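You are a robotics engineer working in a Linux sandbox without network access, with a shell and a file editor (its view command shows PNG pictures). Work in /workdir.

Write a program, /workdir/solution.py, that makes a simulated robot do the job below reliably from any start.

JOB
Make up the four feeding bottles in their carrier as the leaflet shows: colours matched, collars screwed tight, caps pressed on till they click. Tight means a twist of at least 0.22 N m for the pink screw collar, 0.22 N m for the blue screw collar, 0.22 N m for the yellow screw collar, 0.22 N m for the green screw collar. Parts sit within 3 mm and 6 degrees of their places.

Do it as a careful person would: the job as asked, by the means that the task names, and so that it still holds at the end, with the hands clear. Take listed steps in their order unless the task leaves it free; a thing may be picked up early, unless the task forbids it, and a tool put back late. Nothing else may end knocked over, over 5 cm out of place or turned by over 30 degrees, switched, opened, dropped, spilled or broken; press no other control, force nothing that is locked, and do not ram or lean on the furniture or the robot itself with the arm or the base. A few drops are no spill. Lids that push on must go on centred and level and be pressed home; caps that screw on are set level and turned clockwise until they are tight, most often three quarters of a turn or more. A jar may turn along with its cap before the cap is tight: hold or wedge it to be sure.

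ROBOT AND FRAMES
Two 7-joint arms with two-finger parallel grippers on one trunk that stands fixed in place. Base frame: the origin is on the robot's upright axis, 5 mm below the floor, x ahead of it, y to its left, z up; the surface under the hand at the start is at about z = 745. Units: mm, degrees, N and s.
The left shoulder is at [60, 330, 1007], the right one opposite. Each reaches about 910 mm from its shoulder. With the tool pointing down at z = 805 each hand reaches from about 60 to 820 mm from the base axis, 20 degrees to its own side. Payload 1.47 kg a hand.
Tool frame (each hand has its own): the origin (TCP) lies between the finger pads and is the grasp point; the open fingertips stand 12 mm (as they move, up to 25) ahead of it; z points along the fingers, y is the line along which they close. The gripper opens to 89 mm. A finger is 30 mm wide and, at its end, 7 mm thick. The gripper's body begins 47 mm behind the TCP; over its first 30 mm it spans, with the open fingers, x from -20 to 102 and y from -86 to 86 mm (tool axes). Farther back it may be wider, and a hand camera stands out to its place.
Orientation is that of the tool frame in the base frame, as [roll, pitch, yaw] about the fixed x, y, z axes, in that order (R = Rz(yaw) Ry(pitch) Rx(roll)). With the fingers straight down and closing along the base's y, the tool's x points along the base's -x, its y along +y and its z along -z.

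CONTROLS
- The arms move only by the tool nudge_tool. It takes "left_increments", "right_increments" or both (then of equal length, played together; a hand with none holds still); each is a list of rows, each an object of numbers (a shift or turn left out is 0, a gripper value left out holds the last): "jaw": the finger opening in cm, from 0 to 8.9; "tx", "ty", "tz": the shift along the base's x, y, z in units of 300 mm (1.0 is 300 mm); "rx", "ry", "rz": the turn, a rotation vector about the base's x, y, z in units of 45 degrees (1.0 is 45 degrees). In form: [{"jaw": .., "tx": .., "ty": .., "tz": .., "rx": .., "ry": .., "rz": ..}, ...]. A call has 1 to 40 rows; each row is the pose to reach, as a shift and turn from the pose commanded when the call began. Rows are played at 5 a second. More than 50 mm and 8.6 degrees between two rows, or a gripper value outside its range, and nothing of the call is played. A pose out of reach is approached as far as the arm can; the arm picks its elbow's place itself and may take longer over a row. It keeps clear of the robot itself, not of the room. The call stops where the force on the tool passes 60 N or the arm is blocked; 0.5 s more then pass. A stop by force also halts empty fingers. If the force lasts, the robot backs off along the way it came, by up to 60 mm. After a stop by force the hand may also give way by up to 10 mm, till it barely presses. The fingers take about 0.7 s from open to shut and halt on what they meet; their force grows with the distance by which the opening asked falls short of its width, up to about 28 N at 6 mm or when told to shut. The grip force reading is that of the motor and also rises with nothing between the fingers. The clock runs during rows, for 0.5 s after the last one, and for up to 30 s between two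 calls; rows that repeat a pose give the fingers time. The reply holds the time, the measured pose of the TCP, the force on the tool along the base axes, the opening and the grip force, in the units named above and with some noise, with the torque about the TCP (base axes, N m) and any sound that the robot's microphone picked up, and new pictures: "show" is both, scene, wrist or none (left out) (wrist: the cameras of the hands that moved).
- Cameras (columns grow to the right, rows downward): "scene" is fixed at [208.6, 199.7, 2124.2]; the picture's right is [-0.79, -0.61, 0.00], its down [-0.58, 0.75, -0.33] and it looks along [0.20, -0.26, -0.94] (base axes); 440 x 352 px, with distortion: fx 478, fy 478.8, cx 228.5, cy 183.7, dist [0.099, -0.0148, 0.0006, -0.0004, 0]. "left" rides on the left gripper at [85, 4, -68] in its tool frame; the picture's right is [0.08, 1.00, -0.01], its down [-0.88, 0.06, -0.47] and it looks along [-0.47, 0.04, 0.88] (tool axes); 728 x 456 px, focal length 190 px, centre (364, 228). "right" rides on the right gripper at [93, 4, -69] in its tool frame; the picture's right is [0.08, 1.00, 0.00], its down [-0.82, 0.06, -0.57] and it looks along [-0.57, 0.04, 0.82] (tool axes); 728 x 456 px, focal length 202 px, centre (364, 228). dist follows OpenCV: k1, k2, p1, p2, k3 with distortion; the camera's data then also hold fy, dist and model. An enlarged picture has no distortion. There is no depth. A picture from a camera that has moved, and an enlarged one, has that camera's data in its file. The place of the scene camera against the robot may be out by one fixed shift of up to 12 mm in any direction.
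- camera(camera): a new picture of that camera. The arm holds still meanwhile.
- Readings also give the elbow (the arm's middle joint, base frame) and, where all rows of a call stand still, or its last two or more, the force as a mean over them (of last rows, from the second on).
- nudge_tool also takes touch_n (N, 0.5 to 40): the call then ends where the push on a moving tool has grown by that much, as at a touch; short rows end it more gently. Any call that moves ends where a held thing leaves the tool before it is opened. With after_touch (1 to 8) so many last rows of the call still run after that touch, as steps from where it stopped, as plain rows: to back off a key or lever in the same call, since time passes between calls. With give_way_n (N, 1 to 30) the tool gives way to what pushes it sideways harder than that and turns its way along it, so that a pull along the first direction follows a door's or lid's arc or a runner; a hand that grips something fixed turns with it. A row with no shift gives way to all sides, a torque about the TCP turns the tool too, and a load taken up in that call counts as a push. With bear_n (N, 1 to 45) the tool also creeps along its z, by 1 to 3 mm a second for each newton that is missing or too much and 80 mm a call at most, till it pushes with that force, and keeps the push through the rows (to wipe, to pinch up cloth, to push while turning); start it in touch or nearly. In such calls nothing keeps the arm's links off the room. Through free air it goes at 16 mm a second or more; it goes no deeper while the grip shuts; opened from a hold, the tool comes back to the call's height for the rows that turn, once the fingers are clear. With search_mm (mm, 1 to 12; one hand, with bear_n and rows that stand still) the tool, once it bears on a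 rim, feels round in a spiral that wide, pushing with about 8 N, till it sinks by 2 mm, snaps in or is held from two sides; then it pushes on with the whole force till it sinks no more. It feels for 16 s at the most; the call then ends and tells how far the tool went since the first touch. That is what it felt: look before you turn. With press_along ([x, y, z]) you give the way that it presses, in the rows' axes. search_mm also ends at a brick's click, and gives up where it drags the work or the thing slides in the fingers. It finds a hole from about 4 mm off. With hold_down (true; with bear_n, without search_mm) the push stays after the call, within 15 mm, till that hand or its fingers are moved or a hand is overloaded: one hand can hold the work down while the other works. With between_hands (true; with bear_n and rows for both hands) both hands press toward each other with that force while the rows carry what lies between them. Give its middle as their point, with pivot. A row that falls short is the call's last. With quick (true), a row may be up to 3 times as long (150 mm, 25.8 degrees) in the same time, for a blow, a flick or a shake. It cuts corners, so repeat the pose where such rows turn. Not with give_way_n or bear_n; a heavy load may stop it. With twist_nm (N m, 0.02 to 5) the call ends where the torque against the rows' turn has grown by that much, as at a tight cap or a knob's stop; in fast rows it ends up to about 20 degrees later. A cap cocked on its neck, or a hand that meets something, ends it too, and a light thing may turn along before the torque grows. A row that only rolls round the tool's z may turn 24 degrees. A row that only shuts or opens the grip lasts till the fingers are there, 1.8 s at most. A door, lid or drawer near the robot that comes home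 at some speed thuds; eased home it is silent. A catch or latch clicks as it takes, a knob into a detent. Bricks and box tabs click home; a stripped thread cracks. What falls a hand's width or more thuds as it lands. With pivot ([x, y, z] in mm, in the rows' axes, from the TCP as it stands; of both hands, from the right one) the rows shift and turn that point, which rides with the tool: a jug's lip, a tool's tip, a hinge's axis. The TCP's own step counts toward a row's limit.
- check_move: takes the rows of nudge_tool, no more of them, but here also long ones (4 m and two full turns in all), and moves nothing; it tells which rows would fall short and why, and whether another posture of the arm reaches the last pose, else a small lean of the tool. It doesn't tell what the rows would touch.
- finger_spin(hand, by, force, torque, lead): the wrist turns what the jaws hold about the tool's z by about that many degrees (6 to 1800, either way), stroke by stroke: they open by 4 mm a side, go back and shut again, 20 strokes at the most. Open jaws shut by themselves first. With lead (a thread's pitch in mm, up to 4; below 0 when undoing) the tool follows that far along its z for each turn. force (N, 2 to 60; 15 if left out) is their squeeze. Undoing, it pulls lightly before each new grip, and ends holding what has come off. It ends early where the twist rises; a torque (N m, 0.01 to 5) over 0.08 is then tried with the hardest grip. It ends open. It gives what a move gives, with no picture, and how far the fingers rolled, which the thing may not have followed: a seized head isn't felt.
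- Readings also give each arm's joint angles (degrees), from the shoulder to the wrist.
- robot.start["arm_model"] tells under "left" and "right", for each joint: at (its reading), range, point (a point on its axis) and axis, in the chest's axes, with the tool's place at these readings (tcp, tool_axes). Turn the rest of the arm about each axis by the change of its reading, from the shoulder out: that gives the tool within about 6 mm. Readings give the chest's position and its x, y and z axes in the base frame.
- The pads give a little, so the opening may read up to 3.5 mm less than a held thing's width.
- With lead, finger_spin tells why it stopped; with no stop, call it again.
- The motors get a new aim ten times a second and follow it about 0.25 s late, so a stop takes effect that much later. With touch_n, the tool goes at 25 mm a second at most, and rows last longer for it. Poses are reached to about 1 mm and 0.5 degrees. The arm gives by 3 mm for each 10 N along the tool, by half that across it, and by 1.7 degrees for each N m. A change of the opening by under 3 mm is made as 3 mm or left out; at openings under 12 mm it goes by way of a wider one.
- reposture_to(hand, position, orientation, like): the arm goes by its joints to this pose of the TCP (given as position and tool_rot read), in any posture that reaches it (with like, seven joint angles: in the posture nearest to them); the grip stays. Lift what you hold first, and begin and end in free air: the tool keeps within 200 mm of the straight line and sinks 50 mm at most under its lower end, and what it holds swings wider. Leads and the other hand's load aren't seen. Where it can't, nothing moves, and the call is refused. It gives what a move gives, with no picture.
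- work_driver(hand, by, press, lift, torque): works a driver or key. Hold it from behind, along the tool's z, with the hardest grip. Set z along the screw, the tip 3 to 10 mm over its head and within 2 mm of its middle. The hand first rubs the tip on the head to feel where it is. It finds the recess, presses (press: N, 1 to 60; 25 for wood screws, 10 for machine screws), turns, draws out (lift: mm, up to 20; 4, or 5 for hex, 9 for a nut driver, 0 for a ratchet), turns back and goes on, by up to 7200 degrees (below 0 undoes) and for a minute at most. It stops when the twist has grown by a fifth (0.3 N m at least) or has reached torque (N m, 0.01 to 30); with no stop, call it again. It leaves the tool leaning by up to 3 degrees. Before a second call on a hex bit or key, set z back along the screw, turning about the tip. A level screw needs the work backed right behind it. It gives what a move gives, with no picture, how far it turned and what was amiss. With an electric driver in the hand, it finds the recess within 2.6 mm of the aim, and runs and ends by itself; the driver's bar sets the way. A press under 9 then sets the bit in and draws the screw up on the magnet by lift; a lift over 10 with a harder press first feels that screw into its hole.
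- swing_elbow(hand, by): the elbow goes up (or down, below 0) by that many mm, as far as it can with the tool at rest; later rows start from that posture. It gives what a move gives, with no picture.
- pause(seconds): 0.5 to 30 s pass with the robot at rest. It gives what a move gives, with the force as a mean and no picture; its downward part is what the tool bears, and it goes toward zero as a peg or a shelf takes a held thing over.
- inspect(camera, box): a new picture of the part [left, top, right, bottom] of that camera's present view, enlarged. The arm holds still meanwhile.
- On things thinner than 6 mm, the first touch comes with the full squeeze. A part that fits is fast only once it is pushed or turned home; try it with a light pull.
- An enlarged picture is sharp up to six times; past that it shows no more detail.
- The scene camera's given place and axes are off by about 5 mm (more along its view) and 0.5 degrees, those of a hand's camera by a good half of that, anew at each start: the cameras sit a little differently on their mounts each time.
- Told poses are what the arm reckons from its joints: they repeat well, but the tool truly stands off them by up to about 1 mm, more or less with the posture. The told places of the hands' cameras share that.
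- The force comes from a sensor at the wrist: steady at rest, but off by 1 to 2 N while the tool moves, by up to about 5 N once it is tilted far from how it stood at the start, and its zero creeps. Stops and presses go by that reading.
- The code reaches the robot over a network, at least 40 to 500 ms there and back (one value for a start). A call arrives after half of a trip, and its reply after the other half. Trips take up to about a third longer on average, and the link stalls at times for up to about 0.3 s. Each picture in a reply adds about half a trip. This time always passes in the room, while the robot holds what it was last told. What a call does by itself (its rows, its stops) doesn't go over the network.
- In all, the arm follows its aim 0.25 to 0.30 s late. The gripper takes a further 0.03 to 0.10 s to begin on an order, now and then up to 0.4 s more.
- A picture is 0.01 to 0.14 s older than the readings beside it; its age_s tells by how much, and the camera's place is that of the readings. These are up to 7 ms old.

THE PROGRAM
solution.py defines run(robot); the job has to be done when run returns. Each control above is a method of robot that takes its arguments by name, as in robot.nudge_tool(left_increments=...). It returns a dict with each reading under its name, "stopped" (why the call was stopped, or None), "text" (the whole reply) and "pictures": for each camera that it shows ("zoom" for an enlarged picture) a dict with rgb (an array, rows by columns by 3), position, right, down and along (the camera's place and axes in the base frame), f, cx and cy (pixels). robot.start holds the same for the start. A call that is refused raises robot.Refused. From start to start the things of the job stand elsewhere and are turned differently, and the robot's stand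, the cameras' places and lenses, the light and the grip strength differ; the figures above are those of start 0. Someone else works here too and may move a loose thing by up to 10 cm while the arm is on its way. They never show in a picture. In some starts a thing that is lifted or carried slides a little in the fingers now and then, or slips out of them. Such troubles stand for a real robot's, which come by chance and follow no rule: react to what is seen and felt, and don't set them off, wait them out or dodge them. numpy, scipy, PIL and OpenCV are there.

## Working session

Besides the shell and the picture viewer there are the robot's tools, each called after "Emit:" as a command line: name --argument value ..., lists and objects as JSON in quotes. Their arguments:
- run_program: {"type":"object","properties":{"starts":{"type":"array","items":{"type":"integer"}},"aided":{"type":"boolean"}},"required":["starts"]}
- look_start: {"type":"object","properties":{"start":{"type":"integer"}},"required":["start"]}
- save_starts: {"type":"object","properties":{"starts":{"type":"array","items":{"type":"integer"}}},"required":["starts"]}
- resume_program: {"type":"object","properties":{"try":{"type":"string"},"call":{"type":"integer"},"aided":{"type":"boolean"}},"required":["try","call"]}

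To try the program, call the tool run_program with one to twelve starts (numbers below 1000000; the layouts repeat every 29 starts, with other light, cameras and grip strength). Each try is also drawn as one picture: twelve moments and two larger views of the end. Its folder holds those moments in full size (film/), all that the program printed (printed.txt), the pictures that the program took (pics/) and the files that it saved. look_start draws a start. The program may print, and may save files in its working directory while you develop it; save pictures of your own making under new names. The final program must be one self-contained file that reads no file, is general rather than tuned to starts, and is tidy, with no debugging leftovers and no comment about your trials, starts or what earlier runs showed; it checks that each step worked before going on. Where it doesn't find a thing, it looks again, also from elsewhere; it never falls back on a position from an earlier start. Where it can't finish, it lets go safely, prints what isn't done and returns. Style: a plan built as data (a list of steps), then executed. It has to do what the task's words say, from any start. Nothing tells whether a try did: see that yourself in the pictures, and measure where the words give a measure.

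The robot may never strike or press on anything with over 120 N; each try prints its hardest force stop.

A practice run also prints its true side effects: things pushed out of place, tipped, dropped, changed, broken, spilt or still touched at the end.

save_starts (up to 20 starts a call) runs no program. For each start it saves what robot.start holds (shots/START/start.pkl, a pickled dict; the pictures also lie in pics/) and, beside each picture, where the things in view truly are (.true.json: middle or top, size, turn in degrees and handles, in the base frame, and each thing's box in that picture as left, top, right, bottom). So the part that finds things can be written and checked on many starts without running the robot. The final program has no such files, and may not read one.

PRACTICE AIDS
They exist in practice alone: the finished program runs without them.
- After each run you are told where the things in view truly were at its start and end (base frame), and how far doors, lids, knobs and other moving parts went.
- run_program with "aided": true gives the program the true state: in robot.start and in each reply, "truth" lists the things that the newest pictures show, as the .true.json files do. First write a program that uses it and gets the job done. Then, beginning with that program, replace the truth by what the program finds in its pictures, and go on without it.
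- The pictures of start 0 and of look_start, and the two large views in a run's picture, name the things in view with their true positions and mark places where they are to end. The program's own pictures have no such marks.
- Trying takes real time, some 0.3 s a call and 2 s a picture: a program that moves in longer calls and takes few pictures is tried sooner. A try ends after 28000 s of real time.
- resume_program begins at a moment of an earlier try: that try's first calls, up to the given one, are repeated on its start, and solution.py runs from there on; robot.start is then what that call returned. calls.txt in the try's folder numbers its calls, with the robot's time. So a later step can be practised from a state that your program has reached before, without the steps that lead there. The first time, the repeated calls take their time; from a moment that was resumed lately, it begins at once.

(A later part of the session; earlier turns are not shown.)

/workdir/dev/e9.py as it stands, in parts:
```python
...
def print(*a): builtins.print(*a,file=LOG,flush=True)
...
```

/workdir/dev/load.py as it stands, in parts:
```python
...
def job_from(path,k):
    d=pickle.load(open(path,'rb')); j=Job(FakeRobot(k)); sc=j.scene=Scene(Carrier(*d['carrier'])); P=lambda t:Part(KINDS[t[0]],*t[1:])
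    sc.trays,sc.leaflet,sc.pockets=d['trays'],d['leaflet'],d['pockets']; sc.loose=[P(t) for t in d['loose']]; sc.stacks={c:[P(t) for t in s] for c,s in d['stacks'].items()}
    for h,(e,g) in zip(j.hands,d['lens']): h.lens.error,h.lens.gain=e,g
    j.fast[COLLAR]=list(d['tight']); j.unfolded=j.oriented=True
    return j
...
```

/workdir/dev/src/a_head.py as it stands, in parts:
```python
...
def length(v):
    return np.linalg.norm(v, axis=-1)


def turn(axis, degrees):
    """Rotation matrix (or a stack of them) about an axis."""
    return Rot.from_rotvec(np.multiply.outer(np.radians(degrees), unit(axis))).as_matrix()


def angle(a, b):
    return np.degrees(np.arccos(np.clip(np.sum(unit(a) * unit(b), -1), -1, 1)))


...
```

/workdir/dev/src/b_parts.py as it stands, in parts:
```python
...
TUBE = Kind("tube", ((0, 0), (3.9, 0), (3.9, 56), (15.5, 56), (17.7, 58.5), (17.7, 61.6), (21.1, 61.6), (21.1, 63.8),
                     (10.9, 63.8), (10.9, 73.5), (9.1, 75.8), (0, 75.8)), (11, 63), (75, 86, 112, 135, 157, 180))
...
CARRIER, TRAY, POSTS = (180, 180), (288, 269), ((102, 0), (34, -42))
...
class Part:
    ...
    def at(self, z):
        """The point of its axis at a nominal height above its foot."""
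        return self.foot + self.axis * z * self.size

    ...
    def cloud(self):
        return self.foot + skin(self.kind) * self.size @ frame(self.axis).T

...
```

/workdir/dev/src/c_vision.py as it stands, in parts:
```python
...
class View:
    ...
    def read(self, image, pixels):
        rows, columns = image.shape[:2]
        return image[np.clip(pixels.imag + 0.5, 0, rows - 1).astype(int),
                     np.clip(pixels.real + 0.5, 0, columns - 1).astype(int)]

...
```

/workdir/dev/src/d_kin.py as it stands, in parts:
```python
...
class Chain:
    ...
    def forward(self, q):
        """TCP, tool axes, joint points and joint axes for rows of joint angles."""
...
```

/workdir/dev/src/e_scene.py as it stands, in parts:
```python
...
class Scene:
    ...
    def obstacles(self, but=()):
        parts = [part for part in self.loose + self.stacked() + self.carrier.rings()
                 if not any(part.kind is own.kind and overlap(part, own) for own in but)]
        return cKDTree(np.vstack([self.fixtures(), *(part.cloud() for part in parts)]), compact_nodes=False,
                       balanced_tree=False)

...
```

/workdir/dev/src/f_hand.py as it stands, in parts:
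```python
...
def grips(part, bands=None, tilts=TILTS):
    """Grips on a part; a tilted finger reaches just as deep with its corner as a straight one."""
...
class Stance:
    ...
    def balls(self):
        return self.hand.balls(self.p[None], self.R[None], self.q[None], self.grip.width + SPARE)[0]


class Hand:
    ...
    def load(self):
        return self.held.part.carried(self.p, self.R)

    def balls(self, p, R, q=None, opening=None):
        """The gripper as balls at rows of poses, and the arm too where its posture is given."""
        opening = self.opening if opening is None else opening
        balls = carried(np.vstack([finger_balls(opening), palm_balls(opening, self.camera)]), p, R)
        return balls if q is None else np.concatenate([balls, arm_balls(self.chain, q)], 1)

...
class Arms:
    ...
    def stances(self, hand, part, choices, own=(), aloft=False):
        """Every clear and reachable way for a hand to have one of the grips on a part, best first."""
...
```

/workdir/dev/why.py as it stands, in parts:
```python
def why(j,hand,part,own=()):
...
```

Emit:
run_program --starts '[29,34,37,43,52,57]'

```text
start 29: the program ran to its end; ended at 1365 s after 604 calls; force stops 0; side effects: none; picture: runs/019_start29/film.png
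truly, at the start (base frame, mm): bottle carrier middle [597.0, -92.0, 764.0], turned -107.0 degrees; pink feeding bottle middle [685.0, 91.0, 808.0], turned 176.0 degrees; vent tube middle [678.0, 184.0, 790.0], turned -57.0 degrees; latex teat middle [547.0, 180.0, 770.0], turned 160.0 degrees; blue feeding bottle middle [642.0, -289.0, 808.0], turned -137.0 degrees; vent tube middle [628.0, 132.0, 790.0], turned -80.0 degrees; latex teat middle [468.0, 119.0, 770.0], turned -125.0 degrees; yellow feeding bottle middle [686.0, 255.0, 808.0], turned 19.0 degrees; vent tube middle [657.0, -409.0, 764.0], turned -23.0 degrees; latex teat middle [519.0, -357.0, 770.0], turned 152.0 degrees; green feeding bottle middle [631.0, -509.0, 808.0], turned 166.0 degrees; vent tube middle [569.0, -410.0, 790.0], turned 117.0 degrees; latex teat middle [403.0, -407.0, 770.0], turned -157.0 degrees; pink screw collar middle [529.0, -291.0, 762.0], turned -56.0 degrees; teat cap middle [616.0, 210.0, 771.0], turned -95.0 degrees; blue screw collar middle [531.0, 276.0, 762.0], turned 90.0 degrees
truly, at the end (base frame, mm): bottle carrier middle [597.0, -91.0, 764.0], turned -107.0 degrees; pink feeding bottle middle [657.0, -59.0, 815.0], turned 164.0 degrees; vent tube middle [536.0, -123.0, 848.0], turned -97.0 degrees; latex teat middle [565.0, -30.0, 896.0], turned 179.0 degrees; blue feeding bottle middle [630.0, -153.0, 815.0], turned -117.0 degrees; vent tube middle [565.0, -30.0, 848.0], turned -99.0 degrees; latex teat middle [657.0, -59.0, 896.0], turned -116.0 degrees; yellow feeding bottle middle [565.0, -30.0, 815.0], turned 29.0 degrees; vent tube middle [657.0, -59.0, 848.0], turned 109.0 degrees; latex teat middle [630.0, -152.0, 896.0], turned 122.0 degrees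; green feeding bottle middle [536.0, -123.0, 815.0], turned -153.0 degrees; vent tube middle [631.0, -152.0, 848.0], turned 147.0 degrees; latex teat middle [536.0, -123.0, 896.0], turned -127.0 degrees; pink screw collar middle [657.0, -59.0, 873.0], turned -131.0 degrees; teat cap middle [565.0, -30.0, 900.0], turned -85.0 degrees; blue screw collar middle [630.0, -153.0, 873.0], turned -44.0 degrees
All four bottles are made up.

start 34: the program ran to its end; ended at 1192 s after 386 calls; force stops 0; side effects: fb teat2 on the floor; picture: runs/019_start34/film.png
truly, at the start (base frame, mm): bottle carrier middle [493.0, 119.0, 766.0], turned -81.0 degrees; pink feeding bottle middle [627.0, -248.0, 808.0], turned 73.0 degrees; vent tube middle [687.0, 487.0, 782.0], turned 14.0 degrees; latex teat middle [457.0, 430.0, 771.0], turned 65.0 degrees; blue feeding bottle middle [629.0, -78.0, 808.0], turned 24.0 degrees; vent tube middle [538.0, 370.0, 791.0], turned -160.0 degrees; latex teat middle [380.0, 408.0, 771.0], turned 62.0 degrees; yellow feeding bottle middle [583.0, 328.0, 808.0], turned 28.0 degrees; vent tube middle [735.0, -172.0, 761.0], turned -174.0 degrees; latex teat middle [496.0, -141.0, 771.0], turned 112.0 degrees; green feeding bottle middle [588.0, 521.0, 808.0], turned 45.0 degrees; vent tube middle [568.0, -201.0, 791.0], turned 91.0 degrees; latex teat middle [413.0, -181.0, 771.0], turned 70.0 degrees; pink screw collar middle [400.0, 481.0, 763.0], turned -149.0 degrees; teat cap middle [556.0, 453.0, 773.0], turned -171.0 degrees; blue screw collar middle [486.0, -46.0, 763.0], turned 6.0 degrees
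truly, at the end (base frame, mm): bottle carrier middle [493.0, 119.0, 766.0], turned -81.0 degrees; pink feeding bottle middle [533.0, 173.0, 814.0], turned 123.0 degrees; vent tube middle [453.0, 65.0, 846.0], turned 172.0 degrees; latex teat middle [458.0, 429.0, 771.0], turned 67.0 degrees; blue feeding bottle middle [546.0, 78.0, 814.0], turned 43.0 degrees; vent tube middle [546.0, 78.0, 846.0], turned -27.0 degrees; latex teat middle [380.0, 408.0, 771.0], turned 62.0 degrees; yellow feeding bottle middle [438.0, 159.0, 814.0], turned 18.0 degrees; vent tube middle [533.0, 173.0, 846.0], turned 174.0 degrees; latex teat middle [-1450.0, -44.0, 20.0], turned 14.0 degrees; green feeding bottle middle [453.0, 65.0, 814.0], turned -5.0 degrees; vent tube middle [438.0, 159.0, 846.0], turned 131.0 degrees; latex teat middle [413.0, -181.0, 771.0], turned 70.0 degrees; pink screw collar middle [400.0, 481.0, 763.0], turned -149.0 degrees; teat cap middle [556.0, 453.0, 773.0], turned -171.0 degrees; blue screw collar middle [486.0, -46.0, 763.0], turned 6.0 degrees
put in the vent tubes: the tube is not where it was seen
put on the teats: the teat slipped out of the left hand
put on the teats: the fingers missed the teat
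put on the teats: the fingers missed the teat
put on the teats: the fingers missed the teat
put on the teats: the teat slipped out of the left hand
put on the teats: the fingers missed the teat
Not done: the pink pocket (no teat, no collar, no cap, not screwed tight, not clicked shut)
Not done: the blue pocket (no teat, no collar, no cap, not screwed tight, not clicked shut)
Not done: the green pocket (no teat, no collar, no cap, not screwed tight, not clicked shut)
Not done: the yellow pocket (no teat, no collar, no cap, not screwed tight, not clicked shut)

start 37: the program ran to its end; ended at 1441 s after 651 calls; force stops 0; side effects: none; picture: runs/019_start37/film.png
truly, at the start (base frame, mm): bottle carrier middle [610.0, -1.0, 754.0], turned 101.0 degrees; pink feeding bottle middle [652.0, 204.0, 796.0], turned -87.0 degrees; vent tube middle [741.0, 291.0, 752.0], turned -77.0 degrees; latex teat middle [570.0, 334.0, 759.0], turned 166.0 degrees; blue feeding bottle middle [703.0, 403.0, 796.0], turned -72.0 degrees; vent tube middle [618.0, 301.0, 779.0], turned 6.0 degrees; latex teat middle [472.0, 316.0, 759.0], turned 126.0 degrees; yellow feeding bottle middle [659.0, -339.0, 796.0], turned 169.0 degrees; vent tube middle [805.0, -239.0, 750.0], turned 28.0 degrees; latex teat middle [492.0, -273.0, 759.0], turned -55.0 degrees; green feeding bottle middle [637.0, -170.0, 796.0], turned 149.0 degrees; vent tube middle [561.0, -317.0, 779.0], turned -67.0 degrees; latex teat middle [428.0, -305.0, 759.0], turned -81.0 degrees; pink screw collar middle [424.0, -228.0, 751.0], turned -124.0 degrees; teat cap middle [623.0, 372.0, 761.0], turned -94.0 degrees; blue screw collar middle [512.0, -198.0, 751.0], turned -34.0 degrees
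truly, at the end (base frame, mm): bottle carrier middle [609.0, -1.0, 754.0], turned 101.0 degrees; pink feeding bottle middle [573.0, -57.0, 802.0], turned -114.0 degrees; vent tube middle [573.0, -57.0, 834.0], turned -6.0 degrees; latex teat middle [647.0, 54.0, 880.0], turned 113.0 degrees; blue feeding bottle middle [554.0, 37.0, 802.0], turned -111.0 degrees; vent tube middle [554.0, 36.0, 834.0], turned -21.0 degrees; latex teat middle [555.0, 37.0, 880.0], turned 126.0 degrees; yellow feeding bottle middle [664.0, -38.0, 802.0], turned -162.0 degrees; vent tube middle [647.0, 54.0, 834.0], turned 123.0 degrees; latex teat middle [665.0, -38.0, 880.0], turned -55.0 degrees; green feeding bottle middle [646.0, 54.0, 802.0], turned 179.0 degrees; vent tube middle [665.0, -38.0, 834.0], turned -38.0 degrees; latex teat middle [573.0, -57.0, 880.0], turned -54.0 degrees; pink screw collar middle [573.0, -57.0, 859.0], turned -14.0 degrees; teat cap middle [646.0, 54.0, 885.0], turned -124.0 degrees; blue screw collar middle [554.0, 37.0, 859.0], turned 96.0 degrees
All four bottles are made up.

start 43: the program ran to its end; ended at 1766 s after 758 calls; force stops 0; side effects: none; picture: runs/019_start43/film.png
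truly, at the start (base frame, mm): bottle carrier middle [635.0, 103.0, 767.0], turned -91.0 degrees; pink feeding bottle middle [761.0, -110.0, 810.0], turned 1.0 degrees; vent tube middle [860.0, 487.0, 783.0], turned -70.0 degrees; latex teat middle [588.0, 384.0, 772.0], turned 106.0 degrees; blue feeding bottle middle [773.0, 306.0, 810.0], turned 71.0 degrees; vent tube middle [686.0, 324.0, 792.0], turned 41.0 degrees; latex teat middle [540.0, 306.0, 772.0], turned -148.0 degrees; yellow feeding bottle middle [759.0, -286.0, 810.0], turned -86.0 degrees; vent tube middle [751.0, -204.0, 769.0], turned 83.0 degrees; latex teat middle [620.0, -199.0, 772.0], turned 95.0 degrees; green feeding bottle middle [751.0, 484.0, 810.0], turned 93.0 degrees; vent tube middle [685.0, -228.0, 792.0], turned -173.0 degrees; latex teat middle [528.0, -231.0, 772.0], turned -82.0 degrees; pink screw collar middle [639.0, -96.0, 764.0], turned 137.0 degrees; teat cap middle [682.0, 403.0, 774.0], turned 122.0 degrees; blue screw collar middle [566.0, -131.0, 764.0], turned 167.0 degrees
truly, at the end (base frame, mm): bottle carrier middle [635.0, 103.0, 767.0], turned -91.0 degrees; pink feeding bottle middle [684.0, 151.0, 816.0], turned 20.0 degrees; vent tube middle [585.0, 54.0, 849.0], turned 35.0 degrees; latex teat middle [682.0, 53.0, 896.0], turned 27.0 degrees; blue feeding bottle middle [682.0, 54.0, 816.0], turned 31.0 degrees; vent tube middle [684.0, 151.0, 849.0], turned 30.0 degrees; latex teat middle [684.0, 151.0, 896.0], turned -169.0 degrees; yellow feeding bottle middle [588.0, 152.0, 816.0], turned -75.0 degrees; vent tube middle [588.0, 152.0, 849.0], turned 161.0 degrees; latex teat middle [588.0, 152.0, 896.0], turned 81.0 degrees; green feeding bottle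 middle [586.0, 54.0, 816.0], turned 43.0 degrees; vent tube middle [682.0, 53.0, 849.0], turned -153.0 degrees; latex teat middle [585.0, 54.0, 896.0], turned -32.0 degrees; pink screw collar middle [684.0, 151.0, 875.0], turned 32.0 degrees; teat cap middle [682.0, 54.0, 901.0], turned 62.0 degrees; blue screw collar middle [682.0, 54.0, 875.0], turned 73.0 degrees
stand the bottles in their pockets: the bottle slipped out of the right hand
put in the vent tubes: the hands met too early
put on the teats: the teat slipped out of the right hand
All four bottles are made up.

start 52: the program ran to its end; ended at 869 s after 330 calls; force stops 0; side effects: none; picture: runs/019_start52/film.png
truly, at the start (base frame, mm): bottle carrier middle [707.0, 93.0, 762.0], turned 24.0 degrees; pink feeding bottle middle [700.0, 526.0, 803.0], turned 50.0 degrees; vent tube middle [691.0, 420.0, 786.0], turned 105.0 degrees; latex teat middle [584.0, 400.0, 767.0], turned -55.0 degrees; blue feeding bottle middle [757.0, -82.0, 803.0], turned 153.0 degrees; vent tube middle [656.0, 379.0, 786.0], turned -81.0 degrees; latex teat middle [509.0, 369.0, 767.0], turned -141.0 degrees; yellow feeding bottle middle [819.0, -216.0, 803.0], turned 23.0 degrees; vent tube middle [795.0, -157.0, 786.0], turned 19.0 degrees; latex teat middle [679.0, -227.0, 767.0], turned -143.0 degrees; green feeding bottle middle [727.0, 361.0, 803.0], turned 94.0 degrees; vent tube middle [749.0, -216.0, 786.0], turned 137.0 degrees; latex teat middle [640.0, -268.0, 767.0], turned -166.0 degrees; pink screw collar middle [562.0, 485.0, 760.0], turned 20.0 degrees; teat cap middle [638.0, 455.0, 769.0], turned 88.0 degrees; blue screw collar middle [514.0, 431.0, 760.0], turned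 49.0 degrees
truly, at the end (base frame, mm): bottle carrier middle [670.0, 84.0, 762.0], turned 9.0 degrees; pink feeding bottle middle [617.0, 121.0, 809.0], turned 10.0 degrees; vent tube middle [723.0, 45.0, 840.0], turned 61.0 degrees; latex teat middle [660.0, 94.0, 767.0], turned 175.0 degrees; blue feeding bottle middle [708.0, 136.0, 809.0], turned 162.0 degrees; vent tube middle [708.0, 136.0, 840.0], turned -112.0 degrees; latex teat middle [509.0, 369.0, 767.0], turned -141.0 degrees; yellow feeding bottle middle [632.0, 32.0, 809.0], turned 63.0 degrees; vent tube middle [618.0, 121.0, 840.0], turned 49.0 degrees; latex teat middle [679.0, -227.0, 767.0], turned -143.0 degrees; green feeding bottle middle [723.0, 45.0, 809.0], turned 98.0 degrees; vent tube middle [632.0, 32.0, 840.0], turned 156.0 degrees; latex teat middle [640.0, -268.0, 767.0], turned -166.0 degrees; pink screw collar middle [562.0, 485.0, 760.0], turned 20.0 degrees; teat cap middle [638.0, 455.0, 769.0], turned 88.0 degrees; blue screw collar middle [514.0, 431.0, 760.0], turned 49.0 degrees
put on the teats: the teat slipped out of the left hand
put on the teats: the fingers missed the teat
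put on the teats: the teat slipped out of the left hand
put on the teats: the fingers missed the teat
put on the teats: the teat is not seen in the fingers
put on the teats: the teat slipped out of the left hand
Not done: the pink pocket (no teat, no collar, no cap, not screwed tight, not clicked shut)
Not done: the blue pocket (no teat, no collar, no cap, not screwed tight, not clicked shut)
Not done: the green pocket (no teat, no collar, no cap, not screwed tight, not clicked shut)
Not done: the yellow pocket (no teat, no collar, no cap, not screwed tight, not clicked shut)

start 57: the program ran to its end; ended at 1183 s after 336 calls; force stops 0; side effects: none; picture: runs/019_start57/film.png
truly, at the start (base frame, mm): bottle carrier middle [650.0, 79.0, 764.0], turned 64.0 degrees; pink feeding bottle middle [769.0, 391.0, 803.0], turned -112.0 degrees; vent tube middle [759.0, 308.0, 787.0], turned -101.0 degrees; latex teat middle [604.0, 356.0, 769.0], turned 36.0 degrees; blue feeding bottle middle [751.0, -304.0, 803.0], turned 102.0 degrees; vent tube middle [665.0, 317.0, 787.0], turned -1.0 degrees; latex teat middle [545.0, 336.0, 769.0], turned -92.0 degrees; yellow feeding bottle middle [694.0, 239.0, 803.0], turned -27.0 degrees; vent tube middle [830.0, -243.0, 760.0], turned 3.0 degrees; latex teat middle [642.0, -224.0, 769.0], turned 81.0 degrees; green feeding bottle middle [797.0, -186.0, 803.0], turned 176.0 degrees; vent tube middle [687.0, -279.0, 787.0], turned -139.0 degrees; latex teat middle [577.0, -282.0, 769.0], turned -127.0 degrees; pink screw collar middle [596.0, -191.0, 762.0], turned -166.0 degrees; teat cap middle [679.0, 376.0, 770.0], turned 85.0 degrees; blue screw collar middle [560.0, 424.0, 762.0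], turned -13.0 degrees
truly, at the end (base frame, mm): bottle carrier middle [651.0, 79.0, 764.0], turned 64.0 degrees; pink feeding bottle middle [593.0, 60.0, 808.0], turned -132.0 degrees; vent tube middle [670.0, 22.0, 837.0], turned 119.0 degrees; latex teat middle [604.0, 356.0, 769.0], turned 36.0 degrees; blue feeding bottle middle [631.0, 137.0, 808.0], turned 142.0 degrees; vent tube middle [593.0, 61.0, 837.0], turned 147.0 degrees; latex teat middle [545.0, 336.0, 769.0], turned -92.0 degrees; yellow feeding bottle middle [670.0, 22.0, 808.0], turned -37.0 degrees; vent tube middle [828.0, -243.0, 760.0], turned 3.0 degrees; latex teat middle [642.0, -224.0, 769.0], turned 81.0 degrees; green feeding bottle middle [708.0, 100.0, 808.0], turned -164.0 degrees; vent tube middle [707.0, 100.0, 837.0], turned -119.0 degrees; latex teat middle [577.0, -282.0, 769.0], turned -127.0 degrees; pink screw collar middle [596.0, -191.0, 762.0], turned -166.0 degrees; teat cap middle [679.0, 376.0, 770.0], turned 86.0 degrees; blue screw collar middle [560.0, 424.0, 762.0], turned -13.0 degrees
put in the vent tubes: the tube needs another grip
put in the vent tubes: the tube is not where it was seen
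put in the vent tubes: no tube was found that a hand can take
put in the vent tubes: no tube was found that a hand can take
put in the vent tubes: no tube was found that a hand can take
put in the vent tubes: no tube was found that a hand can take
put in the vent tubes: no tube was found that a hand can take
put in the vent tubes: no tube was found that a hand can take
Not done: the pink pocket (no teat, no collar, no cap, not screwed tight, not clicked shut)
Not done: the blue pocket (no tube, no teat, no collar, no cap, not screwed tight, not clicked shut)
Not done: the green pocket (no teat, no collar, no cap, not screwed tight, not clicked shut)
Not done: the yellow pocket (no teat, no collar, no cap, not screwed tight, not clicked shut)
```

```bash
cd /workdir; for k in 29 37 43; do echo == $k; grep -h "grasp teat\|grasp cap" runs/019_start$k/log.txt | awk '{print $3,$5,$7,$9}' | xargs -n4 | tr '\n' ';'; echo; done; for k in 34 52; do echo == $k; awk '/put on the teats/{f=1} f' runs/019_start$k/log.txt | grep -v "stock\|missing\|carrier\|STEP" | awk '!($2=="shows" && $NF<0.15)' | cut -c1-150 | head -42; done
```

```text
== 29
teat 33.6 30.8 5.7;teat 33.6 30.5 6.5;teat 33.6 30.5 6.6;teat 33.6 30.5 5.9;cap 56.9 56.0 6.8;cap 56.9 55.7 4.7;cap 56.9 55.7 9.1;cap 56.9 55.7 8.8;
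== 37
teat 32.6 29.7 7.0;teat 32.6 29.7 8.2;teat 32.6 29.7 6.9;teat 32.6 30.0 6.1;cap 55.2 55.1 12.9;cap 55.2 55.1 10.6;cap 55.2 55.1 10.4;cap 55.2 55.1 12.8;
== 43
teat 33.4 30.0 5.1;teat 33.4 30.0 4.2;teat 33.4 30.5 3.7;teat 33.4 30.5 4.3;teat 33.4 30.0 3.3;cap 56.5 55.6 8.4;cap 56.5 55.6 9.7;cap 56.5 55.6 7.5;cap 56.5 55.6 9.9;
== 34
 633.8 choice 0.09 [ 495.4 -141.6  750.2] 0.00 left 0.00 32.41 160 0.08 blue
 647.2 shows teat latex [ 496.4 -141.8  751.5] tilt 0.2 match 0.75 colour 0.89
 654.8 grasp teat width 32.4 opening 28.8 force 3.7 [0.3 0.1 0.5]
 659.6    told left ['heard: thud']
 664.2 TROUBLE put on the teats the teat slipped out of the left hand
 724.2 choice 5.23 [ 482.9 -163.1  772. ] 117.98 right 148.00 43.08 0 0.05 yellow
 755.0 shows teat latex [ 483.9 -161.6  774.6] tilt 121.7 match 0.75 colour 0.86
 763.1 grasp teat width 43.1 opening 38.7 force 1.5 [ 0.8 -0.1  2.2]
 763.1 TROUBLE put on the teats the fingers missed the teat
 773.5    told right ['heard: thud, thud, thud, thud']
 829.9 choice 0.23 [457.5 429.1 750.8] 0.00 left 0.00 32.41 150 0.19 blue
 853.9 shows teat latex [458.3 429.5 751.5] tilt 0.3 match 0.69 colour 0.89
 862.6 grasp teat width 32.4 opening 28.8 force 1.9 [0.1 0.1 0.7]
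 862.6 TROUBLE put on the teats the fingers missed the teat
 933.5 choice 0.22 [457.4 429.2 750. ] 0.00 left 0.00 32.41 210 0.19 blue
 960.5 shows teat latex [458.1 429.8 751.5] tilt 0.2 match 0.74 colour 0.89
 968.2 grasp teat width 32.4 opening 29.1 force 2.9 [-0.3 -0.4  1.4]
 968.2 TROUBLE put on the teats the fingers missed the teat
1036.2 choice 0.27 [457.9 428.9 750.1] 0.00 left 0.00 32.41 240 0.23 blue
1063.9 shows teat latex [458.8 429.3 751.5] tilt 0.1 match 0.76 colour 0.88
1071.8 grasp teat width 32.4 opening 29.1 force 3.5 [-1.3  0.4  3.2]
1085.5 TROUBLE put on the teats the teat slipped out of the left hand
1150.3 choice 0.39 [457.8 427.8 749.8] 0.00 left 12.00 32.41 220 0.10 blue
1178.4 shows teat latex [458.7 428.8 751.5] tilt 0.3 match 0.84 colour 0.89
1185.9 grasp teat width 32.4 opening 28.8 force 2.1 [-0.5  0.6  1.2]
1185.9 TROUBLE put on the teats the fingers missed the teat
== 52
 445.0 choice 0.54 [583.4 401.1 748. ] 0.00 left 12.00 31.32 220 0.19 green
 455.5 shows teat latex [583.3 400.7 748.5] tilt 0.1 match 0.76 colour 0.89
 461.5 grasp teat width 31.3 opening 27.9 force 3.9 [-1.   0.7  2.7]
 470.3 TROUBLE put on the teats the teat slipped out of the left hand
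 534.1 choice 0.62 [584.2 399.3 747.7] 0.00 left 12.00 31.32 220 0.20 green
 559.0 shows teat latex [583.9 398.7 748.5] tilt 0.1 match 0.74 colour 0.90
 565.0 grasp teat width 31.3 opening 27.9 force 2.6 [-0.5 -0.1  0.2]
 565.0 TROUBLE put on the teats the fingers missed the teat
 629.1 choice 0.62 [583.7 399.1 748.1] 0.00 left 12.00 31.32 250 0.26 green
 655.3 shows teat latex [583.4 399.1 748.5] tilt 0.1 match 0.68 colour 0.93
 661.3 grasp teat width 31.3 opening 27.6 force 4.3 [ 0.  -0.1  0.3]
 671.3 TROUBLE put on the teats the teat slipped out of the left hand
 734.7 choice 0.77 [582.8 399.4 747.6] 0.00 left 12.00 31.32 220 0.22 green
 756.8 shows teat latex [582.8 399.1 748.5] tilt 0.1 match 0.75 colour 0.89
 762.8 grasp teat width 31.3 opening 27.9 force 3.0 [-0.2 -0.3  0.6]
 762.8 TROUBLE put on the teats the fingers missed the teat
 819.5 choice 0.75 [583.1 399.4 748.2] 0.00 left 12.00 31.32 270 0.34 green
 843.0 shows teat latex [582.7 398.8 748.5] tilt 0.1 match 0.74 colour 0.91
 849.1 grasp teat width 31.3 opening 27.9 force 3.6 [-0.3 -0.1  0.9]
 858.3 load [0.1 0.  0. ] lean 0.0 0.03 0.04
 858.3 shows teat latex [679.3  51.4 895.7] tilt 0.3 match 0.03 colour 0.22
 858.3 TROUBLE put on the teats the teat is not seen in the fingers
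 862.8 TROUBLE put on the teats the teat slipped out of the left hand
```

```bash
cd /workdir && t() { awk -v a=$2 -v b=$3 '$2>=a && $2<=b {printf "%s:%s ", $1,$2}' runs/019_start$1/calls.txt; echo; }; t 52 459 471; t 52 659 672; t 52 847 864; t 34 652 665; t 34 1070 1086; grep -B7 -A3 "TROUBLE" runs/019_start43/log.txt | grep -v "stock\|STEP\|carrier\|shows" | cut -c1-170; grep -B3 -A1 "TROUBLE put in" runs/019_start34/log.txt | cut -c1-170; grep "stock tube" runs/019_start34/log.txt; grep "stock tube\|TROUBLE\|choice\|shows tube" runs/019_start57/log.txt | awk '$1<600' | awk '!($2=="shows" && $NF<0.15)'| cut -c1-150
```

```text
181:460.4 182:461.5 183:463.4 184:464.5 185:465.6 186:469.2 187:470.3 
250:660.2 251:661.3 252:663.2 253:664.3 254:665.4 255:670.1 256:671.3 
319:848.0 320:849.1 321:851.2 322:856.1 323:857.2 324:858.3 325:858.5 326:861.7 327:862.8 328:863.9 
213:653.4 214:654.8 215:656.9 216:658.2 217:659.6 218:662.8 219:664.2 
344:1070.4 345:1071.8 346:1074.0 347:1075.3 348:1076.7 349:1081.6 350:1084.2 351:1085.5 
 239.7 choice 0.33 [ 758.4 -285.9  751.7] 0.00 right 12.00 55.73 180 0.05 yellow
 255.5 grasp bottle width 55.7 opening 54.8 force 27.5 [0.3 0.4 0.5]
 257.5    told right ['stopped in row 6 (right hand): the held thing left the tool; the commanded pose is now the measured one']
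 257.5    short right [ 754.2 -285.8  928.4] [ 753.9 -285.8  928.7] 0.29
 258.4 TROUBLE stand the bottles in their pockets the bottle slipped out of the right hand
--
 494.6 grasp tube width 44.5 opening 44.3 force 27.7 [-1.6  2.1  2.4]
 496.4 handover [ 476.4   15.7 1065.6] [ 0.2  0.5 -0.8] [ 487.9   38.3 1073. ] [-0.3 -0.7 -0.6] [ 36.   -7.6  -0.8 119.9  23.1  41.6 -43.9] [ 12.7   9.4   1.1  99.   48.7
 513.0 load [ 0.4 -0.7  0.2] lean 0.4 0.78 0.79
 516.8    short left [ 487.2   37.9 1074.7] [ 492.5   47.5 1083.5] 0.31
 517.9 TROUBLE put in the vent tubes the hands met too early
 535.2    short right [ 733.3 -294.9  781.3] [ 733.7 -296.2  783.4] 0.28
--
 791.2    again [0. 0. 0.] left -0.4
 795.6 top teat blue [ 0.4 -0.   0.1] tilt 0.1
 795.6 choice 0.45 [ 618.5 -199.7  751.6] 0.00 right 12.00 33.35 220 0.11 yellow
 811.4 grasp teat width 33.4 opening 30.5 force 3.7 [0.6 1.6 0.9]
 820.0 TROUBLE put on the teats the teat slipped out of the right hand
 453.2 STEP 9 put in the vent tubes 0 cpu 121
 453.2 choice 0.07 [538.4 369.7 750.7] 0.46 left 0.00 22.36 180 0.06 blue
 465.6 shows tube teal [537.3 367.  751.7] tilt 0.7 match 0.05 colour 0.01
 465.6 TROUBLE put in the vent tubes the tube is not where it was seen
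 509.9 carrier again (array([491.4, 117.1, 747.5]), np.float64(9.30346065852365), np.float64(0.5582626880713776)) (array([491.5, 117. , 747.5]), np.float64(9.112096393866
 156.3 stock tube teal [ 735.3 -172.2  760.4] tilt 75 match 0.57
 156.3 stock tube teal [538.1 369.7 789.6] tilt 0 match 0.57
 156.3 stock tube teal [ 568.5 -200.9  789.9] tilt 1 match 0.57
 156.3 stock tube teal [687.  487.1 780. ] tilt 135 match 0.54
 528.0 stock tube teal [ 567.8 -201.3  789.6] tilt 1 match 0.58
 528.0 stock tube teal [608.3 317.1 767.7] tilt 82 match 0.50
 160.2 stock tube teal [ 687.2 -277.8  786.1] tilt 1 match 0.67
 160.2 stock tube teal [665.7 318.1 786. ] tilt 1 match 0.65
 160.2 stock tube teal [760.3 308.3 785.9] tilt 0 match 0.64
 160.2 stock tube teal [ 830.  -242.8  760.3] tilt 74 match 0.53
 160.2 choice 0.57 [ 796.7 -185.5  750.2] 0.00 right 22.00 49.33 190 0.07 green
 230.5 choice 0.29 [695.3 238.7 750.6] 0.00 left 12.00 49.33 170 0.03 yellow
 271.5 choice 0.50 [ 750.6 -303.6  750.9] 0.00 right 22.00 49.33 180 0.05 blue
 312.2 choice 0.33 [770.3 390.9 750.7] 0.00 left 12.00 49.33 180 0.06 pink
 352.5 choice 3.12 [ 828.8 -208.7  750.7] 74.32 right 58.00 20.37 210 1.91 green
 370.1 shows tube teal [ 827.3 -208.6  751.6] tilt 75.0 match 0.90 colour 0.80
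 370.1 TROUBLE put in the vent tubes the tube needs another grip
 370.1 choice 0.41 [665.5 318.9 750.6] 1.23 left 12.00 20.37 160 0.05 green
 385.8 TROUBLE put in the vent tubes the tube is not where it was seen
 451.3 stock tube teal [ 687.3 -277.8  786.2] tilt 1 match 0.67
 451.3 stock tube teal [769.8 366.1 785.3] tilt 180 match 0.65
 451.3 stock tube teal [ 828.1 -242.3  760. ] tilt 76 match 0.61
 451.3 stock tube teal [819.5 323.9 777.7] tilt 136 match 0.60
 451.3 choice 4.51 [769.7 366.  820.7] 179.75 left 168.00 7.29 140 0.12 pink
 489.2 shows tube teal [769.4 365.7 822.1] tilt 179.9 match 0.67 colour 0.81
 514.7 shows tube teal [ 470.    38.4 1037.2] tilt 90.1 match 0.72 colour 0.56
 514.7 shows tube teal [ 469.    38.1 1036.9] tilt 89.9 match 0.82 colour 0.61
 538.2 shows tube teal [592.8  60.9 891.9] tilt 0.1 match 0.82 colour 0.53
 551.4 shows tube teal [592.4  61.7 801.8] tilt 0.1 match 0.85 colour 0.90
 551.4 choice 4.47 [794.7 323.5 803. ] 135.55 left 180.00 7.29 180 0.18 yellow
 571.9 shows tube teal [793.9 322.7 804.1] tilt 135.5 match 0.67 colour 0.85
 599.0 shows tube teal [ 469.8   37.3 1037.5] tilt 90.2 match 0.70 colour 0.67
 599.0 shows tube teal [ 468.6   37.2 1037.2] tilt 90.3 match 0.93 colour 0.80
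```

```bash
cd /workdir && ls runs/019_start57/k0[23]* | xargs -n1 basename | xargs; awk '$1>310 && $1<387' runs/019_start57/log.txt | grep -v "carrier\|STEP" | cut -c1-150; awk '$1>600 && $1<720' runs/019_start57/log.txt | grep "stock tube"; cat dev/mont.py
```

```text
k0200_bottle.jpg k0215_bottle.jpg k0215_ring.jpg k0230_bottle.jpg k0242_bottle.jpg k0256_bottle.jpg k0256_ring.jpg k0271_bottle.jpg k0281_bottle.jpg k0296_bottle.jpg k0296_ring.jpg k0312_bottle.jpg k0323_bottle.jpg k0337_bottle.jpg k0337_ring.jpg k0352_bottle.jpg k0370_tube.jpg k0385_tube.jpg
 312.2 top bottle blue [-0.5 -0.3  0.3] tilt 0.1
 312.2 shows bottle blue [630.  137.7 757.2] tilt 0.1 match 0.70 colour 0.28
 312.2 choice 0.33 [770.3 390.9 750.7] 0.00 left 12.00 49.33 180 0.06 pink
 323.1 shows bottle pink [770.4 390.4 751.7] tilt 0.1 match 0.67 colour 0.23
 331.5 grasp bottle width 49.3 opening 49.1 force 26.9 [0.  0.  0.2]
 337.9 load [-0.1  0.3  0.3] lean 0.1 0.54 0.54
 337.9 shows bottle pink [578.8  65.9 876.2] tilt 0.1 match 0.54 colour 0.31
 337.9 shows ring pink [593.6  58.5 756.8] tilt 0.0 match 0.63 colour 0.53
 346.9 placed bottle left -0.0 [ 0.   0.4 -0. ] [-0.1 -0.2  1.2]
 352.5 top bottle pink [0.1 1.  1. ] tilt 0.6
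 352.5 shows bottle pink [593.3  59.3 757.9] tilt 0.6 match 0.67 colour 0.21
 352.5 choice 3.12 [ 828.8 -208.7  750.7] 74.32 right 58.00 20.37 210 1.91 green
 370.1 shows tube teal [ 827.3 -208.6  751.6] tilt 75.0 match 0.90 colour 0.80
 370.1 TROUBLE put in the vent tubes the tube needs another grip
 370.1 choice 0.41 [665.5 318.9 750.6] 1.23 left 12.00 20.37 160 0.05 green
 385.8 shows tube teal [665.7 321.2 751.2] tilt 1.0 match 0.03 colour 0.00
 385.8 TROUBLE put in the vent tubes the tube is not where it was seen
import sys,cv2,numpy as np
out=sys.argv[1]; n=int(sys.argv[2]); fs=sys.argv[3:]
ims=[cv2.imread(f) for f in fs]
h=max(i.shape[0] for i in ims); w=max(i.shape[1] for i in ims)
L=[]
for i,f in zip(ims,fs):
    c=np.zeros((h,w,3),np.uint8); c[:i.shape[0],:i.shape[1]]=i
    cv2.putText(c,f.split('/')[-1][:-4],(4,16),0,0.55,(0,0,255),2); L.append(c)
while len(L)%n: L.append(L[0]*0)
M=np.vstack([np.hstack(L[i:i+n]) for i in range(0,len(L),n)])
if M.shape[1]>1600: M=cv2.resize(M,None,fx=1600/M.shape[1],fy=1600/M.shape[1],interpolation=cv2.INTER_AREA)
cv2.imwrite('/workdir/pics/'+out+'.png',M)
```

```bash
cd /workdir && sed -i 's/>1600/>1200/; s/1600\/M/1200\/M/g' dev/mont.py && python3 dev/mont.py a 2 runs/019_start57/k0323_bottle.jpg runs/019_start57/k0385_tube.jpg runs/019_start34/k0465_tube.jpg runs/019_start57/k0370_tube.jpg
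```

```text
(no output)
```

View /workdir/pics/a.png

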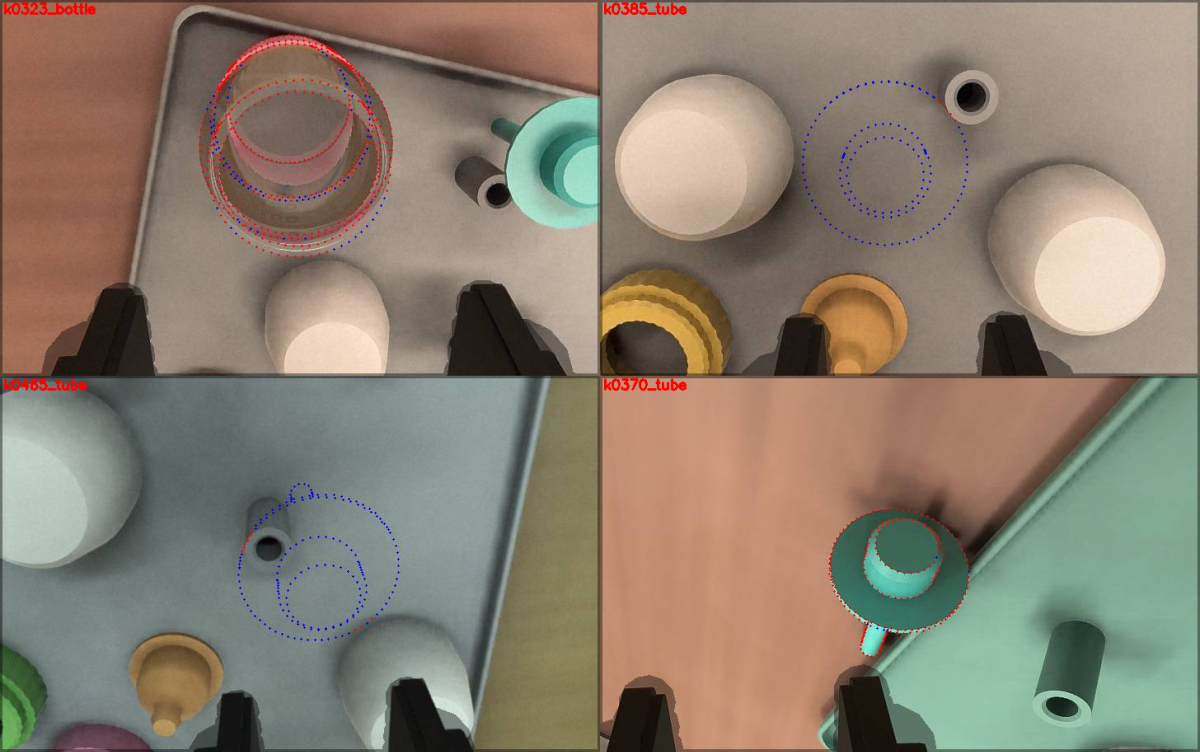

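```bash
cd /workdir && cat dev/why.py; ls runs/019_start57/s*.pkl | tail -3; python3 - <<'E'
exec(open('/workdir/dev/load.py').read())
j=job_from(sorted(glob.glob('runs/019_start57/s*.pkl'))[-1],57); sc=j.scene
t=[p for p in sc.loose if p.kind is TUBE][0]; print(t.foot,t.axis,t.size,sc.trays,sc.leaflet,sc.table)
print('gap',sc.obstacles([t]).query(t.cloud())[0].min())
for h in j.hands:
    S=j.stances(h,t,grips(t)); print(h.side,len(S),[(round(s.grip.width),round(angle(s.grip.part.axis,-Z)),s.spin,s.grip.proud) for s in S[:10]])
E
```

```text
def why(j,hand,part,own=()):
    sc=j.scene; level = unit(np.cross(Z, part.axis)) if 5 < part.tilt < 175 else Y
    around, itself = sc.obstacles([part, *own]), cKDTree(np.vstack([p.cloud() for p in (part, *own)]))
    for grip in grips(part):
        band=(round(grip.width),round(min(grip.proud,99))); tilt=round(angle(grip.part.axis,-Z))
        p,R=grip.pose(part, turn(part.axis, np.array([0,180])) @ level); wide=grip.width+SPARE
        fingers = carried(np.vstack([finger_balls(grip.width), finger_balls(wide)]), p, R); palm = carried(palm_balls(wide, hand.camera), p, R)
        ab=[(b[..., 2] - b[..., 3] - sc.floor(b)).min(1) for b in (fingers,palm)]
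        q,st=hand.chain.solve(p,R); st2=hand.chain.solve(np.c_[p[:, :2], np.maximum(p[:, 2] + 60, sc.table + 225)],R)[1]; arm=arm_balls(hand.chain,q)
        for i in range(2):
            if R[i,2,2]<-0.6 and st[i]<0.9 and ab[0][i]>0: print(band[:2],tilt,R[i,:,2],'floor %.0f %.0f fing %.0f palm %.0f self %.0f arm %.0f'%(ab[0][i],ab[1][i],gaps(around,fingers)[i],gaps(around,palm)[i],gaps(itself,palm)[i],gaps(around,arm)[i]),'%.1f %.1f'%(st[i],st2[i]))
runs/019_start57/s15.pkl
runs/019_start57/s16.pkl
runs/019_start57/s17.pkl
[ 827.87 -208.29  751.62] [ 0.   -0.97  0.25] 0.9342589449539316 [(array([648. , 339. , 747.5]), np.float64(-13.0)), (array([ 678. , -237. ,  747.5]), np.float64(-11.0))] (array([900. , 195. , 747.5]), np.float64(9.0)) 747.5015379091346
gap 1.1663342947081805
left 0 []
right 0 []
```

```bash
cd /workdir && sed -i 's/if R\[i,2,2\]<-0.6 and st\[i\]<0.9 and ab\[0\]\[i\]>0:/if R[i,2,2]<-0.5 and ab[0][i]>-1 and (st[i]<9 or ALL):/' dev/why.py && python3 - <<'E'
exec(open('/workdir/dev/load.py').read()); exec(open('dev/why.py').read()); ALL=0
j=job_from(sorted(glob.glob('runs/019_start57/s*.pkl'))[-1],57); sc=j.scene
t=[p for p in sc.loose if p.kind is TUBE][0]; why(j,j.hands[1],t)
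T=sc.trays[1]; print(((np.array([t.foot,t.at(62),t.at(75)])-T[0])@turn(Z,T[1])), np.multiply(TRAY,sc.size)/2)
E
```

```text
[[141.64  56.78   4.12]
 [152.42   1.8   18.82]
 [154.68  -9.73  21.9 ]] [134.53 125.66]
```

```bash
cd /workdir && awk '$1>470 && $1<520' runs/019_start43/log.txt | grep -v carrier | cut -c1-260; grep -h "handover\|grasp tube" runs/019_start*/log.txt | grep -B1 -A1 handover | cut -c1-110; python3 dev/mont.py a 1 runs/019_start43/k0513_tube.jpg
```

```text
 474.5 placed tube left -0.5 [ 0.2 -0.2 -0.5] [-0.1  0.   0.1]
 478.9 top tube green [ 0.  -0.  -0.1] tilt 0.0
 478.9 shows tube teal [585.7  54.9 808.8] tilt 0.0 match 0.82 colour 0.96
 478.9 STEP 9 put in the vent tubes 0 cpu 167
 478.9 choice 8.62 [ 712.9 -194.5  759.2] 77.36 right 82.00 44.54 190 2.55 yellow
 488.3 shows tube teal [ 713.2 -192.8  758.8] tilt 77.2 match 0.79 colour 0.97
 494.6 grasp tube width 44.5 opening 44.3 force 27.7 [-1.6  2.1  2.4]
 496.4 handover [ 476.4   15.7 1065.6] [ 0.2  0.5 -0.8] [ 487.9   38.3 1073. ] [-0.3 -0.7 -0.6] [ 36.   -7.6  -0.8 119.9  23.1  41.6 -43.9] [ 12.7   9.4   1.1  99.   48.7  86.4 -41.2]
 513.0 load [ 0.4 -0.7  0.2] lean 0.4 0.78 0.79
 513.0 shows tube teal [ 457.   -25.9 1013. ] tilt 49.7 match 0.78 colour 0.97
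 513.0 shows tube teal [ 456.8  -25.7 1013.8] tilt 49.2 match 0.73 colour 0.96
 516.8    short left [ 487.2   37.9 1074.7] [ 492.5   47.5 1083.5] 0.31
 517.9 TROUBLE put in the vent tubes the hands met too early
 400.8 grasp tube width 8.0 opening 8.0 force 27.6 [-0.4 -0.2 -0.1]
 402.9 handover [ 469.9   17.1 1037.7] [ 0. -1. -0.] [ 470.   -53.3 1037.6] [ 0.  1. -0.] [ 10.    4.6   0.5 1
 425.7 grasp tube width 22.4 opening 22.4 force 28.2 [0.5 0.2 0.7]
--
 359.7 grasp tube width 8.0 opening 8.4 force 28.5 [ 0.  -0.3  0. ]
 361.5 handover [ 482.9   20.6 1030. ] [-0.2 -0.1 -1. ] [ 452.6  -37.3 1060.2] [ 0.3  0.7 -0.6] [33.  15.4 -0.
 380.2 grasp tube width 22.5 opening 22.4 force 27.9 [-1.   0.9 -1.4]
--
 434.7 grasp tube width 8.2 opening 8.4 force 28.3 [-0.8 -0.4  1.3]
 436.7 handover [ 473.1   15.9 1034.5] [-0.3 -0.8 -0.5] [ 470.   -42.3 1073. ] [ 0.   0.8 -0.6] [ 12.8   9.9  
 457.9 grasp tube width 23.0 opening 23.2 force 28.2 [ 0.6 -0.3  0.9]
 494.6 grasp tube width 44.5 opening 44.3 force 27.7 [-1.6  2.1  2.4]
 496.4 handover [ 476.4   15.7 1065.6] [ 0.2  0.5 -0.8] [ 487.9   38.3 1073. ] [-0.3 -0.7 -0.6] [ 36.   -7.6  
 642.6 grasp tube width 44.5 opening 43.5 force 27.8 [0.5 0.1 0.3]
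--
 496.3 grasp tube width 7.3 opening 7.6 force 28.0 [0.1 0.1 0. ]
 498.6 handover [ 468.7   24.1 1043. ] [ 0.  -1.  -0.2] [ 470.   -47.4 1037.5] [ 0.  1. -0.] [ 12.7  -2.8  -0.
 522.6 grasp tube width 20.4 opening 20.3 force 28.1 [-0.9  0.   0.5]
 579.2 grasp tube width 7.3 opening 7.2 force 27.9 [-0.1  0.3  0. ]
 581.5 handover [ 470.7   21.6 1037.1] [-0. -1. -0.] [ 470.5  -50.  1034.7] [ 0.   1.  -0.2] [  9.1   4.8   0.
 606.9 grasp tube width 20.4 opening 20.3 force 28.0 [-0.6 -0.4  0.5]
```

View /workdir/pics/a.png

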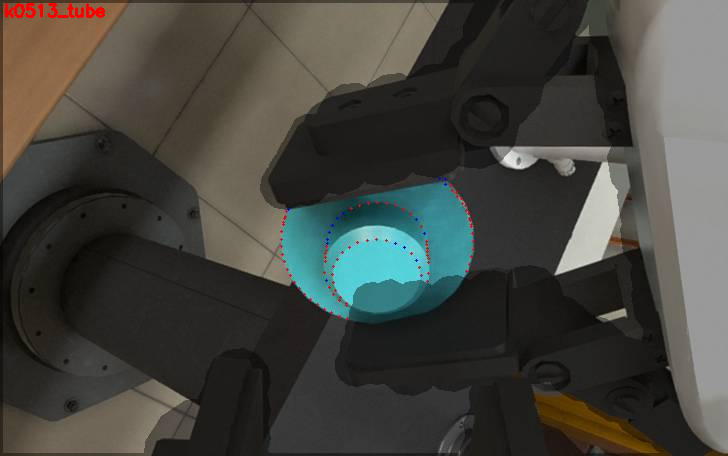

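```bash
cd /workdir && python3 - <<'E'
exec(open('/workdir/dev/load.py').read())
j=job_from('runs/019_start43/s09.pkl',43); L,Rr=j.hands
qg=np.radians([[36,-7.6,-0.8,119.9,23.1,41.6,-43.9]]); qt=np.radians([[12.7,9.4,1.1,99,48.7,86.4,-41.2]])
pg,Rg=Rr.chain.forward(qg)[:2]; pt,Rt=L.chain.forward(qt)[:2]; print(pg,pt)
pg=np.array([[476.4,15.7,1065.6]]); pt=np.array([[487.2,37.9,1074.7]])
G=Rr.balls(pg,Rg,qg,44.3)[0]
for d in (0,5,13.6,25,40):
    T=L.balls(pt-Rt[:,:,2]*d,Rt,qt,34)[0]; D=length(T[:,None,:3]-G[:,:3])-T[:,3:]-G[:,3]
    out=[]
    for a,b in ((slice(0,44),slice(0,44)),(slice(44,None),slice(0,44)),(slice(0,44),slice(44,None)),(slice(44,None),slice(44,None))):
        i,k=np.unravel_index(D[a,b].argmin(),D[a,b].shape); out.append('%.1f %s %s'%(D[a,b].min(),np.round((T[a][i,:3]-pt[0])@Rt[0]+Z*d),np.round((G[b][k,:3]-pg[0])@Rg[0])))
    print(d,' | '.join(out))
E
```

```text
[[ 476.75   15.44 1065.88]] [[ 488.15   38.41 1073.39]]
0 0.3 [ 12. -20.  16.] [12. 26. 20.] | 26.3 [ -0.  29. -24.] [  9. -29. -21.] | 10.8 [-9. 23.  9.] [  0. -34. -25.] | 4.5 [  2.  24. -77.] [100.   4. -83.]
5 0.3 [ 12. -21.  21.] [12. 26. 20.] | 30.8 [ -0.  29. -24.] [  9. -29. -21.] | 12.6 [-12.  20.  21.] [  0. -34. -25.] | 3.9 [  2.  24. -77.] [100.   4. -83.]
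13.6 3.5 [-12.  21.  21.] [  9. -29. -12.] | 38.7 [  0.  29. -24.] [  9. -29. -21.] | 15.7 [-12.  21.  21.] [  0. -34. -25.] | 3.9 [  2.  24. -77.] [100.   4. -83.]
25 11.7 [-12.  20.  21.] [  9. -29. -12.] | 49.5 [ -0.  29. -24.] [  9. -29. -21.] | 22.2 [ 9. 24.  9.] [ 19.   0. -56.] | 2.0 [ 19.  40. -56.] [100.   4. -83.]
40 25.3 [-12.  21.  21.] [  9. -29. -12.] | 64.0 [  0.  29. -24.] [  9. -29. -21.] | 28.3 [12. 21. 21.] [ 19.   0. -56.] | 1.5 [  0.  60. -49.] [100.   4. -83.]
```

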